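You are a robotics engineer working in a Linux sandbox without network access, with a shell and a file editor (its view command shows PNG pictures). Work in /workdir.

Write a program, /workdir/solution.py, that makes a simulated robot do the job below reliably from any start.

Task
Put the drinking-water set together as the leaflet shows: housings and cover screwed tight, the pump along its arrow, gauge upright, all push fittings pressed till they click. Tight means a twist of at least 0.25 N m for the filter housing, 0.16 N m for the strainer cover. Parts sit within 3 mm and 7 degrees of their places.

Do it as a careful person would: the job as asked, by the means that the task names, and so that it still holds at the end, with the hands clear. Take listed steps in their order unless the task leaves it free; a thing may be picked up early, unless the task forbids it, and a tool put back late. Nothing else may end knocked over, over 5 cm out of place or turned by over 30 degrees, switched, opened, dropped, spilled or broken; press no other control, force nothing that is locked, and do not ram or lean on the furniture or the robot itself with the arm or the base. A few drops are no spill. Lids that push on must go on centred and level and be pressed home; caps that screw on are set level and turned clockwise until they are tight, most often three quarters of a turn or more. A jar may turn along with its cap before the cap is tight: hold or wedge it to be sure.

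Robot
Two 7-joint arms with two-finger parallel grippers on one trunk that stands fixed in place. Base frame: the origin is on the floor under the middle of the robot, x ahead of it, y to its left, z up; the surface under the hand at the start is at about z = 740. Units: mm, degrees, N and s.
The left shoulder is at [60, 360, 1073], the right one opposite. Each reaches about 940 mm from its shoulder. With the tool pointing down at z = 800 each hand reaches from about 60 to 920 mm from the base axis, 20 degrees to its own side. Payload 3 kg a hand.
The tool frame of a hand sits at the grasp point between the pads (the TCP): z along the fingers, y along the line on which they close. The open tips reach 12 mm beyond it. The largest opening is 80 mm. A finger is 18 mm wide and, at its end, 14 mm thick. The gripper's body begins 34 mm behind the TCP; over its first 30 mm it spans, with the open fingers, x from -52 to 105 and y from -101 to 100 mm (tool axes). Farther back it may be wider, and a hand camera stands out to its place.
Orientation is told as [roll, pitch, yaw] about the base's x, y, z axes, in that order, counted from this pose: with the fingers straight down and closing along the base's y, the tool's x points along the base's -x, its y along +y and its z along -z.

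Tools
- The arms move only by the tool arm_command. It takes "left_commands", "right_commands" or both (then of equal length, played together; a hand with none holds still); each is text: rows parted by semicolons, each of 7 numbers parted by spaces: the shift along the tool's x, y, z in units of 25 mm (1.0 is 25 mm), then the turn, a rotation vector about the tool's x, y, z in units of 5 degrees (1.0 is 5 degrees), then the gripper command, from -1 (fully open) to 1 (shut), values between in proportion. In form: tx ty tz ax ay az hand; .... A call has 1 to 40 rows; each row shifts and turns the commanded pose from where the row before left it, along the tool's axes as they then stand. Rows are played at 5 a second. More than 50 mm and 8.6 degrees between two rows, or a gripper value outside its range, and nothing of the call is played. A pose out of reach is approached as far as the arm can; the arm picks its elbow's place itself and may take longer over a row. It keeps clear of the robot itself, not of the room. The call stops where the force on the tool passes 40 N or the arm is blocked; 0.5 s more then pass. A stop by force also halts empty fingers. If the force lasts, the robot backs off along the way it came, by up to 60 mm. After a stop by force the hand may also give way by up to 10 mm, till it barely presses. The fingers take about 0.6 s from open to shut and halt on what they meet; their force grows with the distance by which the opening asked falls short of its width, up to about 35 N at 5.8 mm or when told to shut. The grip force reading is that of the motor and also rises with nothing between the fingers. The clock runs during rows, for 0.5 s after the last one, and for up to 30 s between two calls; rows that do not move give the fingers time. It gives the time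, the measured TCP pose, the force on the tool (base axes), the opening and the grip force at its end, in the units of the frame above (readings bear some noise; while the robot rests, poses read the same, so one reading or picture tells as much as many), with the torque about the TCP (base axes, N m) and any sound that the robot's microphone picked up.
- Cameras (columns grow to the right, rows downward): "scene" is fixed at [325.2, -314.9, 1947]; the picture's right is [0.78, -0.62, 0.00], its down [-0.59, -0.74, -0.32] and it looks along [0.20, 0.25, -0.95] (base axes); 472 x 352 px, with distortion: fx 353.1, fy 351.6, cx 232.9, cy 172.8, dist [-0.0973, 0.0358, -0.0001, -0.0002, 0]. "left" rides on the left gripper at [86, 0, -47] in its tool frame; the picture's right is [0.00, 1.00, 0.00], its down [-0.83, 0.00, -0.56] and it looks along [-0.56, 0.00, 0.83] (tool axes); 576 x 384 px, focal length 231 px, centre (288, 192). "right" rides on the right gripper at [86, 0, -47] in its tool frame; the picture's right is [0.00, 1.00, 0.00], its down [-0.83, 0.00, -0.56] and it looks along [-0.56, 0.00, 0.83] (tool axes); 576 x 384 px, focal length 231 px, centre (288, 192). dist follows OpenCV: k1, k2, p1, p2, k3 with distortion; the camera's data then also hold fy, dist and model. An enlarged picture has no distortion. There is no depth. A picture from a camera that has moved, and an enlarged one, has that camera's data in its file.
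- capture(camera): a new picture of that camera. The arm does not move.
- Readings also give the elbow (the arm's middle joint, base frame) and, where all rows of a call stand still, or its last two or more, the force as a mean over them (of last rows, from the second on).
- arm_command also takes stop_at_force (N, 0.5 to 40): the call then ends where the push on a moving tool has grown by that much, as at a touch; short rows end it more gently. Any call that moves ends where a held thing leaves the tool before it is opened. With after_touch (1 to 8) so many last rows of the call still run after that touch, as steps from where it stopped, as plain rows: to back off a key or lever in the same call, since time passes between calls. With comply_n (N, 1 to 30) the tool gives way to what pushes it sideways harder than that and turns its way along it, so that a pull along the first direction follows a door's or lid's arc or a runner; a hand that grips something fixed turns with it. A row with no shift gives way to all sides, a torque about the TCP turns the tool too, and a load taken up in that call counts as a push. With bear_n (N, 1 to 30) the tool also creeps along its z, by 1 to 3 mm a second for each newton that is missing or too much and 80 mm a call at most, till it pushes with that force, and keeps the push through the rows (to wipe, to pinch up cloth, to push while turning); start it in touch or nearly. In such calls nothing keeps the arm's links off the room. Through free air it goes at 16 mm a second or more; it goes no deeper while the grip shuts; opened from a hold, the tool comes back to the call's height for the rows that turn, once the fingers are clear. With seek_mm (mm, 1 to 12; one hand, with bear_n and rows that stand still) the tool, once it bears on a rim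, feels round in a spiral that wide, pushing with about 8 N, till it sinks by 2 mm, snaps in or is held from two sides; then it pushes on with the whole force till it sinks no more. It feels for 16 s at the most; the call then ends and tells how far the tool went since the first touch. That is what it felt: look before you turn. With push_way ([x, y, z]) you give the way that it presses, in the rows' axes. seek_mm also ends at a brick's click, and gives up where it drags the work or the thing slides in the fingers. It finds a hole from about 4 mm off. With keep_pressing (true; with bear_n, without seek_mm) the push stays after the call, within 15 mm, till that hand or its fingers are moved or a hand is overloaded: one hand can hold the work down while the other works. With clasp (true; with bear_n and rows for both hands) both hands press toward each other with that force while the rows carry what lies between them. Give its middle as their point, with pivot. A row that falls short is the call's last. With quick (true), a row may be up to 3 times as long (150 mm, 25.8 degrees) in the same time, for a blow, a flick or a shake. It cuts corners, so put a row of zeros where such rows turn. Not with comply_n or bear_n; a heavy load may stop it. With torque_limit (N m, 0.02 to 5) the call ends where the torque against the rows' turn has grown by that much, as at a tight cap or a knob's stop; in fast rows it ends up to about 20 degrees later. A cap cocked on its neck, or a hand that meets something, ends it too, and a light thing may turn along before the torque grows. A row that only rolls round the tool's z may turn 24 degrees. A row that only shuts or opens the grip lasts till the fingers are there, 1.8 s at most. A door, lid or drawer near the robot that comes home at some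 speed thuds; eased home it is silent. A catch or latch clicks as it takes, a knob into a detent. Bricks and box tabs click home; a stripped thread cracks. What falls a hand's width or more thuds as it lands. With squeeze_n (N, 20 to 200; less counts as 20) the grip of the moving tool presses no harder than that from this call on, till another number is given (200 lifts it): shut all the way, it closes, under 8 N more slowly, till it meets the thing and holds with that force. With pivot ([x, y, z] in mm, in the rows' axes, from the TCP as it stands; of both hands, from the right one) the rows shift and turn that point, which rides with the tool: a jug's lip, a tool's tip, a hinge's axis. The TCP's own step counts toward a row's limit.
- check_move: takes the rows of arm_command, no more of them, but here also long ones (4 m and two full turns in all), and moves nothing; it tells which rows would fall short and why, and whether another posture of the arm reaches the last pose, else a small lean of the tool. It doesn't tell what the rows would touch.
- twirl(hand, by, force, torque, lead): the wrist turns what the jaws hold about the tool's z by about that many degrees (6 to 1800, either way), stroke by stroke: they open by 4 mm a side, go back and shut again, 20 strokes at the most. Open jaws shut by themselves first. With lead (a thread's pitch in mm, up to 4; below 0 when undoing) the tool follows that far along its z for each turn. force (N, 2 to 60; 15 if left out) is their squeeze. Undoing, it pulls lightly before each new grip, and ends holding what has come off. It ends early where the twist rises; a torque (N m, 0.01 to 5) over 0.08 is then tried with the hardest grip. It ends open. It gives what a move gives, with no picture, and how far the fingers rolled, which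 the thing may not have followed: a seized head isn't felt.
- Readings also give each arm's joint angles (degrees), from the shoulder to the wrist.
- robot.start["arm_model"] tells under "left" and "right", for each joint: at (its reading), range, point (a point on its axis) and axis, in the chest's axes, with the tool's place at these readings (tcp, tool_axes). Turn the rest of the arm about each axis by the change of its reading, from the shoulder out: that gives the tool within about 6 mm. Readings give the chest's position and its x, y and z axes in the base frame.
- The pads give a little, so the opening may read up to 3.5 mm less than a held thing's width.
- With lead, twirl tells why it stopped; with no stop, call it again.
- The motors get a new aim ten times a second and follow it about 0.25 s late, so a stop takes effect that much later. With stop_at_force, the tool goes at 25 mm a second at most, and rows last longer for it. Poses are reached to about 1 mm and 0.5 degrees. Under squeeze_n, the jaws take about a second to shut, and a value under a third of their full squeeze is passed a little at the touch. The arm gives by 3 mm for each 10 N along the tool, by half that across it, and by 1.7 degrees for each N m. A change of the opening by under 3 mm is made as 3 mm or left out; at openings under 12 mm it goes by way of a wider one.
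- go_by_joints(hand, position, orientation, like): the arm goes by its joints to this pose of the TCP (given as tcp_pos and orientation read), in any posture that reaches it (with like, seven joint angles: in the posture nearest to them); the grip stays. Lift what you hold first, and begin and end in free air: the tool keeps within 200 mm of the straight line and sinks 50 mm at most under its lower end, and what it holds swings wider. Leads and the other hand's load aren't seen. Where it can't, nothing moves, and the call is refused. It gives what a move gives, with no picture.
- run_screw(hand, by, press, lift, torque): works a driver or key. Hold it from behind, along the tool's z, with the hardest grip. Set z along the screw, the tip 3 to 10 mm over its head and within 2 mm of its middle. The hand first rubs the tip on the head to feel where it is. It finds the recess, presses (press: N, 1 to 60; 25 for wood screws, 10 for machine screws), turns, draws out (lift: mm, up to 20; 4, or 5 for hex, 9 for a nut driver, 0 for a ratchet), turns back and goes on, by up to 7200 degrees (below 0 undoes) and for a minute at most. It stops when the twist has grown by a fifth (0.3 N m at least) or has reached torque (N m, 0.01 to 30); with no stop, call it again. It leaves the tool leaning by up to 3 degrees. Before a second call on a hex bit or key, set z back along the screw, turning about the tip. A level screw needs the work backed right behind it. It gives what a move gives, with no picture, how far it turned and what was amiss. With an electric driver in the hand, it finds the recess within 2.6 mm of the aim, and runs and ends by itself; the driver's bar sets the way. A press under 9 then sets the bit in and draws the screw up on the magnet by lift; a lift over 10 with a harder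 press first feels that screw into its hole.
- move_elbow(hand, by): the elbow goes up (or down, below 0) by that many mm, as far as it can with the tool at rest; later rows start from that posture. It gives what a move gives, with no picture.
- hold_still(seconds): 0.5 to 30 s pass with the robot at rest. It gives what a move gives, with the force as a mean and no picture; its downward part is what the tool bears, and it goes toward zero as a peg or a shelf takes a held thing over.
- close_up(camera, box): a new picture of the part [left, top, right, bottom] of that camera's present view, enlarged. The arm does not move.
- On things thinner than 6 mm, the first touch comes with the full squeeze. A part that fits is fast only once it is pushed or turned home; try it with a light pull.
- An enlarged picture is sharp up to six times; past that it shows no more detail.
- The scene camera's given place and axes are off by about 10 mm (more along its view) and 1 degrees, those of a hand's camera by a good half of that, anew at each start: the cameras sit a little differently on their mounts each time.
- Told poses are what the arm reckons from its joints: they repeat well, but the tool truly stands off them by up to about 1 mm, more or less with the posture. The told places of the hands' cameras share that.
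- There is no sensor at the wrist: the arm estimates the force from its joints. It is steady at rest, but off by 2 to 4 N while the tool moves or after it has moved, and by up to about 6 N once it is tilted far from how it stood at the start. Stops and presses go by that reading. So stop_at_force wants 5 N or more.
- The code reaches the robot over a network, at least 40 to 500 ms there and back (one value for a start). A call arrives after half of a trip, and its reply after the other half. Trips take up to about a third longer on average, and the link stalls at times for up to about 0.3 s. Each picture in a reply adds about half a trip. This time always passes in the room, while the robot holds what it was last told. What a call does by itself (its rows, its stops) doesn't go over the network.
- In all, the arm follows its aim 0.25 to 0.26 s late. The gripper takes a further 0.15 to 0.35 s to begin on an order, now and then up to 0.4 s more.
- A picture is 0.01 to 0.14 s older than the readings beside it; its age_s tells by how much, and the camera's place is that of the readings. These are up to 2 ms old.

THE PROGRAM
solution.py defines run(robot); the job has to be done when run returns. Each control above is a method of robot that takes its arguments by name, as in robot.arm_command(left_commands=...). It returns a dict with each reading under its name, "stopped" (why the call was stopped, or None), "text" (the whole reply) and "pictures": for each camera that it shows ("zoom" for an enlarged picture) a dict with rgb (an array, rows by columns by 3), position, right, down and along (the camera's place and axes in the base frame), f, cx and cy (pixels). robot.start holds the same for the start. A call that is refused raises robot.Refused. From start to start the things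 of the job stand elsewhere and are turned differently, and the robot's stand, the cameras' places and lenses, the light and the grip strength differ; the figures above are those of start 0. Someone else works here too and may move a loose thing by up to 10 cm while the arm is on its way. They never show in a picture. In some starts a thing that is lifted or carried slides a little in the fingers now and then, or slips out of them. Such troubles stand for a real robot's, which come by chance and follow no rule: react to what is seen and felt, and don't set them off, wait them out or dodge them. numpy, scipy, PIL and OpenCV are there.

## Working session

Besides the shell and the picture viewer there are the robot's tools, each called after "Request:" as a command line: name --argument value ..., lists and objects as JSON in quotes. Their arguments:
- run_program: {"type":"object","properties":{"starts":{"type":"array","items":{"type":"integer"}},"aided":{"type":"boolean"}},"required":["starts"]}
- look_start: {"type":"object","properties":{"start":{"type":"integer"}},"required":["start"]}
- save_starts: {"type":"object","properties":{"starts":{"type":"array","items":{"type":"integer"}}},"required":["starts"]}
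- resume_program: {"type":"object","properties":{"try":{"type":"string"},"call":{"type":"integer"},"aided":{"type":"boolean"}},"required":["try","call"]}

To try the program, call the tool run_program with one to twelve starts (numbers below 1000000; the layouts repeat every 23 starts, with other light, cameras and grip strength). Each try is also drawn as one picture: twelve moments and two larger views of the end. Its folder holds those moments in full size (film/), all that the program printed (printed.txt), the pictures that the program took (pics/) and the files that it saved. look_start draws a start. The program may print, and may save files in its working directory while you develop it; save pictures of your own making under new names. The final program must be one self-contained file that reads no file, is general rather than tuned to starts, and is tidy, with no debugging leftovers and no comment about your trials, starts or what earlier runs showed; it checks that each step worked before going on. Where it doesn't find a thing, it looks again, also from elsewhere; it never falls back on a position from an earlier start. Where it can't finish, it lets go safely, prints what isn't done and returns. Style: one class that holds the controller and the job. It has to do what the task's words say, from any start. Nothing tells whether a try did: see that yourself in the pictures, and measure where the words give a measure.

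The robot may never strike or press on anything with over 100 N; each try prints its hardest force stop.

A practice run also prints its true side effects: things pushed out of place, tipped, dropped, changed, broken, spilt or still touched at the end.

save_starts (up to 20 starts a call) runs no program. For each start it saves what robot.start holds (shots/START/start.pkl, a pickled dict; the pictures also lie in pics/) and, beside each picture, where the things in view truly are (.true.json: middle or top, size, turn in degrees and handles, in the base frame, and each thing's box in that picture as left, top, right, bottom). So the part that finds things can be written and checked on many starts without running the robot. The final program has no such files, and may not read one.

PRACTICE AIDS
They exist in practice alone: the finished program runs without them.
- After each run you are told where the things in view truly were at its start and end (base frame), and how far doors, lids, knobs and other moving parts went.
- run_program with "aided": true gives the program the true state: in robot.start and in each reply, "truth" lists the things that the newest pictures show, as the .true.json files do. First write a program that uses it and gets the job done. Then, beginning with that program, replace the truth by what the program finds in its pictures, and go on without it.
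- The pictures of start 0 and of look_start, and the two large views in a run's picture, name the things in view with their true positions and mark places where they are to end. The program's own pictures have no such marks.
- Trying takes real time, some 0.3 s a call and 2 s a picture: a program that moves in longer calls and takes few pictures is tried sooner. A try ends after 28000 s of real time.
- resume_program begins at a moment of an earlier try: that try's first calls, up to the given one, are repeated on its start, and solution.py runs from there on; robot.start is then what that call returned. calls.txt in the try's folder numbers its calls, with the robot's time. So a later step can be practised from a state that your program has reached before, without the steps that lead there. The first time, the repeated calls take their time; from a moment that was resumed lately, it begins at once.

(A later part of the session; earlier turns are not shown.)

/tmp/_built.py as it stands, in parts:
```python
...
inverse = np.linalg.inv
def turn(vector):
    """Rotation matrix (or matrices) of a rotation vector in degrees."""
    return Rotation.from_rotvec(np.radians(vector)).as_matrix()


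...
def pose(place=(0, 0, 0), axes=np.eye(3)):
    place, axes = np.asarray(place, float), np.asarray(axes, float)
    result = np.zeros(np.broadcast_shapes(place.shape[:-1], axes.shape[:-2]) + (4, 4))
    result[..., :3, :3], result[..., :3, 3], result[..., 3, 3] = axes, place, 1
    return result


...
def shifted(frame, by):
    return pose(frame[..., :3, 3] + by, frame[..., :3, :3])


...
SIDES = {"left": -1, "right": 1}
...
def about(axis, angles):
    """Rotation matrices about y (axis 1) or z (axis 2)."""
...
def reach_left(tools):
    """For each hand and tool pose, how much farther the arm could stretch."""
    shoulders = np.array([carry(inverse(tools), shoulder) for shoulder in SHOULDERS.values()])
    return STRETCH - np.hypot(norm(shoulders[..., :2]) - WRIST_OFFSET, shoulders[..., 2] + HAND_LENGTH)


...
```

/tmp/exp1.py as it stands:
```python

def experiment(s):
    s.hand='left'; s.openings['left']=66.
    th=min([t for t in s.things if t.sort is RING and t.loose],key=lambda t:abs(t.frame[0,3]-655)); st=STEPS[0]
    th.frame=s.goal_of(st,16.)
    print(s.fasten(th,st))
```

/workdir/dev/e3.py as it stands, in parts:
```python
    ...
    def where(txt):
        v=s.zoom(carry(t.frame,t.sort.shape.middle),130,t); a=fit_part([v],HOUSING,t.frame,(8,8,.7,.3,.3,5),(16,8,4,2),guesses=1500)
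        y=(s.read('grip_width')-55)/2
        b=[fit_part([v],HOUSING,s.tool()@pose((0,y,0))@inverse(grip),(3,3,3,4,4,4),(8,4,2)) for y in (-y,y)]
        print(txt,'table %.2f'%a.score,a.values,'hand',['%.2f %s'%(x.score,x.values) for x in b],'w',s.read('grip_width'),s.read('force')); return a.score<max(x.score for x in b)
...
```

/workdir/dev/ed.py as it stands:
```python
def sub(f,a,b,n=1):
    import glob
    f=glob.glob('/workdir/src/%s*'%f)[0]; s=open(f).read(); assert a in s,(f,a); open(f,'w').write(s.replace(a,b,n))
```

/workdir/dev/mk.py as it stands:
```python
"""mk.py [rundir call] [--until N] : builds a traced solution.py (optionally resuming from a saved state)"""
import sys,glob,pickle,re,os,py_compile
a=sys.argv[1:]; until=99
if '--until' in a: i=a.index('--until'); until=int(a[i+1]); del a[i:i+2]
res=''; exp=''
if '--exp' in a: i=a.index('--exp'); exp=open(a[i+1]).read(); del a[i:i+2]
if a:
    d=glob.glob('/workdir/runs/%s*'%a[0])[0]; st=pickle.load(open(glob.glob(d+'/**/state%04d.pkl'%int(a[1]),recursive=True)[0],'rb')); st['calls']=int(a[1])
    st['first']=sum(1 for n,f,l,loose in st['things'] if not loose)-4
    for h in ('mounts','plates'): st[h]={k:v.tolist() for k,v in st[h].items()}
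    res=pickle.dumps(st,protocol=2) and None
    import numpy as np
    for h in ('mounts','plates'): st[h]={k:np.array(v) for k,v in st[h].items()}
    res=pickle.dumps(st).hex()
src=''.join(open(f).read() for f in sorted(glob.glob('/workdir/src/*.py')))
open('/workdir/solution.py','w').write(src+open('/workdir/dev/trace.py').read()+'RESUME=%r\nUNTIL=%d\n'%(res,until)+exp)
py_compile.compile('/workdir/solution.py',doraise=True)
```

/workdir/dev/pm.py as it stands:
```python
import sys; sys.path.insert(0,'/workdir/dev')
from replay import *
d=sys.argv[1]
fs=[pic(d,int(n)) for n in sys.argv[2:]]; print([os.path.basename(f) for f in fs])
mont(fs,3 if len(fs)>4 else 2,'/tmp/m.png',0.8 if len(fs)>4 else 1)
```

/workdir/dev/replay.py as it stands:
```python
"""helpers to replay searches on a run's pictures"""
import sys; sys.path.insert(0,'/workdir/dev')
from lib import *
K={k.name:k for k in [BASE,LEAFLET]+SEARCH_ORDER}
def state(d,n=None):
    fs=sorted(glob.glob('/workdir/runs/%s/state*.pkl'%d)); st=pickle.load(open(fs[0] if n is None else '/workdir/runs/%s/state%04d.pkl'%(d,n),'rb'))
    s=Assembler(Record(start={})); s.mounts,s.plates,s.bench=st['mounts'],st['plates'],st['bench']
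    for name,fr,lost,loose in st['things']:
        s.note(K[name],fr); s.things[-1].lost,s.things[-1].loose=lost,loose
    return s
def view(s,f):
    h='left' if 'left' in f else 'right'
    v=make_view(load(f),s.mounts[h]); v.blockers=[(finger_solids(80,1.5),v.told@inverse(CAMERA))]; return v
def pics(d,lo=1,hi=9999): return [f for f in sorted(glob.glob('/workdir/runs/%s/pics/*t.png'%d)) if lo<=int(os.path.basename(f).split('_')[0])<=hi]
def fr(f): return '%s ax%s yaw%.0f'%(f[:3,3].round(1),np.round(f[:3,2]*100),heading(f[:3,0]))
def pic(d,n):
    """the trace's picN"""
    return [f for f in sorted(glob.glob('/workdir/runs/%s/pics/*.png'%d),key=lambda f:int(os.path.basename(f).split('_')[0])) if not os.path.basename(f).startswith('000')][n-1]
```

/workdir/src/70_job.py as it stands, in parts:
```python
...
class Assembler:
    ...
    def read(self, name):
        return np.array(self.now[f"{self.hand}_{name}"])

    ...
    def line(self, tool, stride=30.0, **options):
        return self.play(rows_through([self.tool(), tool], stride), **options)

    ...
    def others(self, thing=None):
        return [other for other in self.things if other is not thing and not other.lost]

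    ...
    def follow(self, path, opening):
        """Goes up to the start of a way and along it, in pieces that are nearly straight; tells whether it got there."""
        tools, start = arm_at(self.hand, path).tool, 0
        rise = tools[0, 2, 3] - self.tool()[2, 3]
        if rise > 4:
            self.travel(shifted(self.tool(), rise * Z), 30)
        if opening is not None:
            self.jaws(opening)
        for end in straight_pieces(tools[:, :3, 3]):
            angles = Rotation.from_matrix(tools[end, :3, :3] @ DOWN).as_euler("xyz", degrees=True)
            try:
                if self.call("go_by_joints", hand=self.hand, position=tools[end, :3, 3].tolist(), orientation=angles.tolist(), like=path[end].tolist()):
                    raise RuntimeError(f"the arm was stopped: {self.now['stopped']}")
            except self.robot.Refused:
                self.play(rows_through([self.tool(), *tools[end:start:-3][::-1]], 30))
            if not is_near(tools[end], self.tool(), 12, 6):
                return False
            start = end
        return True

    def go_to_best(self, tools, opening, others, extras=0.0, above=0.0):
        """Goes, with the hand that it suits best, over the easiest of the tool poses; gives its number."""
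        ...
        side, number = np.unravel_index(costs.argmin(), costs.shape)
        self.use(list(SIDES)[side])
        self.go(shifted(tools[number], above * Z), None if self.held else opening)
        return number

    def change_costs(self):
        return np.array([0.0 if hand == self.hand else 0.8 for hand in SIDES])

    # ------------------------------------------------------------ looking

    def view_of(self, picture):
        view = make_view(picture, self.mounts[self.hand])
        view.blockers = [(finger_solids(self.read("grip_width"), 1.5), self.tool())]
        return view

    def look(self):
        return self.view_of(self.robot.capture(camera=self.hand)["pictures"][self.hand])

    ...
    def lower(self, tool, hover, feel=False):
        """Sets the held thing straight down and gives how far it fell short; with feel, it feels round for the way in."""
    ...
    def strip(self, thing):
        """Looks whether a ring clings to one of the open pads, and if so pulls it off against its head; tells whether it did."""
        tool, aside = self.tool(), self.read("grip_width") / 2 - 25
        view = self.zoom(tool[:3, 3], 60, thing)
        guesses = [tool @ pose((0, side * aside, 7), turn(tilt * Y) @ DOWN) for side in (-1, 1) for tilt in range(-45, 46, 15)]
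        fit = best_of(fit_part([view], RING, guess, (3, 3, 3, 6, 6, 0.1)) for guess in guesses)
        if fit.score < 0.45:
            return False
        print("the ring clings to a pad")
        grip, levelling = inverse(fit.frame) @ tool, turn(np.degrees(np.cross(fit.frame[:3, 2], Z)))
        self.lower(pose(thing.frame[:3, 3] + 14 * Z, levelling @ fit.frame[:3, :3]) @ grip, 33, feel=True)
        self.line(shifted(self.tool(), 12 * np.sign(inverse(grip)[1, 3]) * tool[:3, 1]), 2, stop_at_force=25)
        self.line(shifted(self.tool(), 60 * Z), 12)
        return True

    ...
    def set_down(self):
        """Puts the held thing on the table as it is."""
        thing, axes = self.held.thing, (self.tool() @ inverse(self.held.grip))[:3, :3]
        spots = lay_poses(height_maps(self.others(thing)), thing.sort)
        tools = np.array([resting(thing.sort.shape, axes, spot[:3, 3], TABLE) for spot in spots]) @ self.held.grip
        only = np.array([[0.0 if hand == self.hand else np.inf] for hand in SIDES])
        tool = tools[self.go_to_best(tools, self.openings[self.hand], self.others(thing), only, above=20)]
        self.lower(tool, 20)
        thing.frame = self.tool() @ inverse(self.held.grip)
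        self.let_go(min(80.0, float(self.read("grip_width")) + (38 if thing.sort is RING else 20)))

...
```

```bash
cd /workdir && grep -v "pic2 " runs/057_start39/trace.txt | cut -c1-250 | head -40
```

```text
  > tuck t=120 c=32 
    fit pic1  score 0.13 n170 [-1.9  0.5 -0.1 -0.  -0.1  0. ]
    hanging 0.19 high at 149
the ring clings to a pad
      . arm_command {'bear_n': 8, 'seek_mm': 4, 'push_way': [-0.04013179253255973, -0.020925548567583593, 0.9989752552717553]} c=39 t=139.8 tcp [ 711.7 -125.1  795. ] F [ 0.3 -0.2  0.6] w 65.9 heard None rolled None STOP None
      . arm_command {'stop_at_force': 7} c=40 t=141.8 tcp [ 711.4 -125.8  786.3] F [ 6.4 -5.7 -1.6] w 66.6 heard None rolled None STOP the force on the tool changed by as much as was 
    < lower True off [-2.4  0.8  0.7] F [ 6.4 -5.7 -1.6]
    . arm_command {} c=42 t=144.5 tcp [ 709.5 -125.4  791.3] F [-1.4  0.   2.3] w 66.1 heard None rolled None STOP the force on the tool passed its limit at 48 N (
    fit pic3  score 0.22 n138 [-1.   0.2  1.1 -0.2 -0.5  0. ]
    hanging 0.31 high at 2
    fit pic4  score 0.20 n115 [ 0.7  0.7 -0.4 -0.9 -2.1  0. ]
    fit pic4  score 0.18 n137 [ 0.2  0.6 -0.4 -0.4 -0.8  0. ]
    fit pic4  score 0.20 n166 [-1.7 -0.1 -0.8 -3.3 -2.9  0. ]
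    fit pic4  score 0.20 n158 [ 0.5  4.2 -0.5 -1.2 -0.8 -0. ]
    fit pic4  score 0.22 n149 [ 1.6  4.   1.  -0.6  0.2 -0. ]
    fit pic4  score 0.22 n139 [-2.7  1.2  2.2  1.9  0.8  0. ]
    fit pic4  score 0.23 n126 [-0.4 -0.2  0.6  1.6 -4.3  0. ]
    fit pic4  score 0.26 n105 [-0.6 -3.   0.9 -0.9 -0.8  0. ]
    fit pic4  score 0.29 n141 [-2.8 -1.6  1.3  1.2  2.8 -0. ]
    fit pic4  score 0.38 n182 [ 0.3 -3.  -0.7 -0.7 -6.7 -0. ]
    fit pic4  score 0.48 n181 [ 1.1 -3.3  1.5  0.2  1.5 -0. ]
    fit pic4  score 0.27 n176 [-0.2 -2.7  0.7 -3.9  2.  -0. ]
    fit pic4  score 0.25 n140 [-1.1  1.   1.6 -1.4 -1.  -0. ]
    fit pic4  score 0.22 n124 [ 0.   2.1  0.7 -2.4 -2.4 -0. ]
the ring clings to a pad
      . arm_command {'stop_at_force': 7} c=48 t=151.4 tcp [ 708.6 -124.4  795.5] F [1.3 0.9 2.2] w 65.9 heard None rolled None STOP the force on the tool changed by as much as was 
      . arm_command {'bear_n': 8, 'seek_mm': 4, 'push_way': [-0.02966624408511076, -0.00523365927492391, 0.9995461584001396]} c=49 t=156.2 tcp [ 711.1 -126.4  777.8] F [1.8 0.2 1.5] w 66.1 heard None rolled None STOP it sank and bears again, or is he
      . arm_command {'stop_at_force': 7} c=50 t=157.5 tcp [ 711.1 -126.3  777.9] F [ 3.1 -1.4  1.3] w 66.2 heard None rolled None STOP the force on the tool changed by as much as was 
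    < lower True off [-2.   0.3 -4.6] F [ 3.1 -1.4  1.3]
    fit pic5  score 0.12 n149 [-1.5  0.1  0.3 -0.1 -0.   0. ]
    hanging 0.17 high at 128
    fit pic6  score 0.14 n148 [-2.   0.2 -0.9  1.6 -2.3 -0. ]
    fit pic6  score 0.16 n184 [ 0.4  0.9  1.7  1.8  1.3 -0. ]
    fit pic6  score 0.18 n190 [-3.2  0.7  0.1 -0.4  1.4  0. ]
    fit pic6  score 0.20 n193 [-1.9 -0.3 -1.7 -2.2 -5.   0. ]
    fit pic6  score 0.22 n190 [-2.3  0.1  0.5 -2.1  1.6 -0. ]
    fit pic6  score 0.26 n165 [-0.8 -0.2  3.3 -0.3  5.6 -0. ]
    fit pic6  score 0.25 n166 [ 1.9 -2.1  0.3 -5.8  2.  -0. ]
    fit pic6  score 0.24 n137 [-0.7 -3.1 -0.1 -2.  -0.8  0. ]
    fit pic6  score 0.23 n175 [-2.1 -2.1  2.   1.2  0.5 -0. ]
```

```bash
cd /workdir && python3 - <<'EOF'
import sys; sys.path.insert(0,'/workdir/dev')
from ed import sub
s=open('/workdir/src/70_job.py').read()
old=s[s.index('        grip, levelling = inverse(fit.frame)'):s.index('        return True\n\n    def tuck')]
sub('70',old,'''        grip, slope = inverse(fit.frame) @ tool, np.degrees(np.cross(fit.frame[:3, 2], Z))
        ways = np.array([(yaw, share) for yaw in range(0, 360, 15) for share in (1, 0.7, 0.4)])
        tools = pose(thing.frame[:3, 3] + 12 * Z, about(2, ways[:, 0]) @ turn(np.outer(ways[:, 1], slope)) @ fit.frame[:3, :3]) @ grip
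        pulled = tools @ pose(12 * np.sign(inverse(grip)[1, 3]) * Y)
        extras = self.own_hand() + 4 * (1 - ways[:, 1]) + np.where(reach_left(tools) > 0, 0, np.inf)
        number = self.go_to_best(pulled, self.openings[self.hand], self.others(thing), extras, above=45)
        self.lower(tools[number], 35, True)
        self.line(shifted(self.tool(), (pulled - tools)[number, :3, 3]), 2, stop_at_force=30)
        self.line(shifted(self.tool(), 60 * Z), 6)
''')
sub('70','''        only = np.array([[0.0 if hand == self.hand else np.inf] for hand in SIDES])
        tool = tools[self.go_to_best(tools, self.openings[self.hand], self.others(thing), only, above=20)]''','''        tool = tools[self.go_to_best(tools, self.openings[self.hand], self.others(thing), self.own_hand(), above=20)]''')
sub('70','''    # ------------------------------------------------------------ looking
''','''    def own_hand(self):
        """Costs that rule out the other hand."""
        return np.array([[0.0 if hand == self.hand else np.inf] for hand in SIDES])

    # ------------------------------------------------------------ looking
''')
EOF
python3 dev/mk.py 054_start39 32 --exp /tmp/exp1.py
```

```text
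(no output)
```

Request:
resume_program --try "054_start39" --call 56

```text
start 39: the program ran to its end; ended at 232 s after 70 calls; force stops 0; side effects: wf seal1 is still touched; picture: runs/058_start39/film.png
truly, at the start (base frame, mm): seal ring middle [565.0, 355.0, 750.0], turned -90.0 degrees; white cartridge middle [541.0, 425.0, 775.0], turned -101.0 degrees; seal ring middle [655.0, 355.0, 750.0], turned -90.0 degrees; black cartridge middle [443.0, -27.0, 775.0], turned 78.0 degrees; seal ring middle [745.0, 355.0, 750.0], turned -90.0 degrees; orange cartridge middle [618.0, 190.0, 775.0], turned 137.0 degrees; strainer mesh middle [824.0, 418.0, 757.0], turned -65.0 degrees; filter housing middle [798.0, -320.0, 768.0], turned -67.0 degrees; filter housing middle [924.0, -421.0, 768.0], turned 76.0 degrees; filter housing middle [815.0, 272.0, 768.0], turned -19.0 degrees; strainer cover middle [489.0, 170.0, 760.0], turned -82.0 degrees; water pump middle [407.0, -158.0, 765.0], turned -90.0 degrees; link pipe middle [409.0, -374.0, 748.0], turned 103.0 degrees; blue hose tail middle [536.0, -2.0, 749.0], turned -170.0 degrees; link pipe middle [686.0, -395.0, 748.0], turned -18.0 degrees; green hose tail middle [509.0, -292.0, 749.0], turned 25.0 degrees
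truly, at the end (base frame, mm): seal ring middle [565.0, 355.0, 750.0], turned -90.0 degrees; white cartridge middle [541.0, 425.0, 775.0], turned -101.0 degrees; seal ring middle [696.0, -47.0, 975.0], turned 139.0 degrees; black cartridge middle [443.0, -27.0, 775.0], turned 78.0 degrees; seal ring middle [745.0, 355.0, 750.0], turned -90.0 degrees; orange cartridge middle [618.0, 190.0, 775.0], turned 137.0 degrees; strainer mesh middle [824.0, 418.0, 757.0], turned -65.0 degrees; filter housing middle [798.0, -320.0, 768.0], turned -67.0 degrees; filter housing middle [924.0, -421.0, 768.0], turned 76.0 degrees; filter housing middle [815.0, 272.0, 768.0], turned -19.0 degrees; strainer cover middle [489.0, 170.0, 760.0], turned -82.0 degrees; water pump middle [407.0, -158.0, 765.0], turned -90.0 degrees; link pipe middle [409.0, -374.0, 748.0], turned 103.0 degrees; blue hose tail middle [536.0, -2.0, 749.0], turned -170.0 degrees; link pipe middle [686.0, -395.0, 748.0], turned -18.0 degrees; green hose tail middle [509.0, -292.0, 749.0], turned 25.0 degrees
the ring clings to a pad
looking for the seal ring
False
cpu 7 calls 102
```

```bash
cd /workdir && grep -v "fit pic" runs/058_start39/trace.txt | cut -c1-250 | head -40
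```

```text
  > tuck t=120 c=32 
    hanging 0.19 high at 149
the ring clings to a pad
      . arm_command {'stop_at_force': 7} c=39 t=129.8 tcp [ 715.8 -127.3  792.9] F [-1.2  0.8  0.8] w 65.9 heard None rolled None STOP the force on the tool changed by as much as was 
      . arm_command {'bear_n': 8, 'seek_mm': 4, 'push_way': [-0.11840396830650092, -0.013863963494734483, 0.9928687178099074]} c=40 t=133.3 tcp [ 715.3 -127.1  777.7] F [1.6 0.1 0.5] w 65.9 heard None rolled None STOP it sank and bears again, or is h
    < lower True off [-1.  -0.3 -3. ] F [1.8 0.  0. ]
    hanging 0.19 high at -112
    hanging 0.19 high at 121
    hanging 0.18 high at -97
  < tuck False
  > seek t=171 c=66 seal ring
looking for the seal ring
    > look_round t=171 c=66 [ 712.8 -137.8  740. ]
    match seal ring None
    match seal ring None
    match seal ring None
    match seal ring None
    match seal ring None
    match seal ring None
  < seek True [ 712.8 -137.8  762.9] ax[  0.   0. 100.] yaw0
< fasten False [ 0.2  0.  -1.2]
False
cpu 7 calls 102
```

```bash
cd /workdir; cat runs/058_start39/calls.txt | sed -n 56,76p | tr '\n' ';'; echo; grep "fit pic[2-4] " runs/058_start39/trace.txt | awk '{print $2,$4}' | tr '\n' ' '; python3 dev/pm.py 058_start39 2 3 4 5
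```

```text
56 120.3 s arm_command;57 120.5 s close_up;58 121.1 s close_up;59 123.3 s go_by_joints;60 124.3 s arm_command;61 125.2 s arm_command;62 126.1 s arm_command;63 129.8 s arm_command;64 133.3 s arm_command;65 134.4 s arm_command;66 136.5 s arm_command;67 139.2 s arm_command;68 139.4 s close_up;69 140.0 s close_up;70 143.4 s go_by_joints;71 145.9 s go_by_joints;72 147.5 s arm_command;73 150.5 s go_by_joints;74 151.6 s arm_command;75 152.5 s arm_command;76 153.4 s arm_command;
pic2 0.17 pic2 0.19 pic2 0.20 pic2 0.18 pic2 0.19 pic2 0.21 pic2 0.17 pic2 0.26 pic2 0.30 pic2 0.39 pic2 0.61 pic2 0.30 pic2 0.19 pic2 0.24 pic3 0.13 pic4 0.20 pic4 0.17 pic4 0.20 pic4 0.21 pic4 0.24 pic4 0.24 pic4 0.24 pic4 0.21 pic4 0.24 pic4 0.36 pic4 0.44 pic4 0.27 pic4 0.23 pic4 0.22 ['074_zoom.png', '086_zoom.png', '087_zoom.png', '100_zoom.png']
```

View /tmp/m.png

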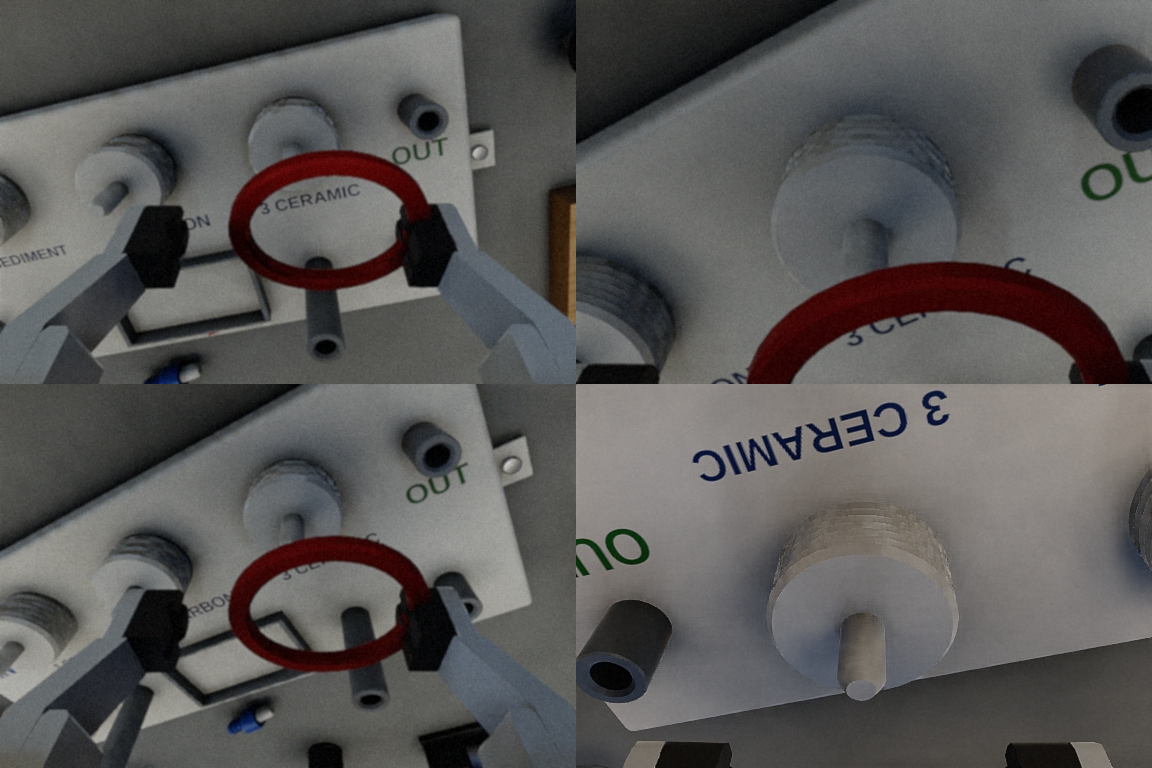

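```bash
cd /workdir; wc -l src/*.py; ls; cat /tmp/exp1.py
```

```text
    14 src/00_head.py
   190 src/10_geom.py
   173 src/20_models.py
   138 src/30_fit.py
   301 src/40_find.py
   112 src/50_arm.py
   281 src/60_room.py
   646 src/70_job.py
  1855 total
__pycache__
dev
pics
runs
shots
solution.py
src
start0

def experiment(s):
    s.hand='left'; s.openings['left']=66.
    th=min([t for t in s.things if t.sort is RING and t.loose],key=lambda t:abs(t.frame[0,3]-655)); st=STEPS[0]
    th.frame=s.goal_of(st,16.)
    print(s.fasten(th,st))
```

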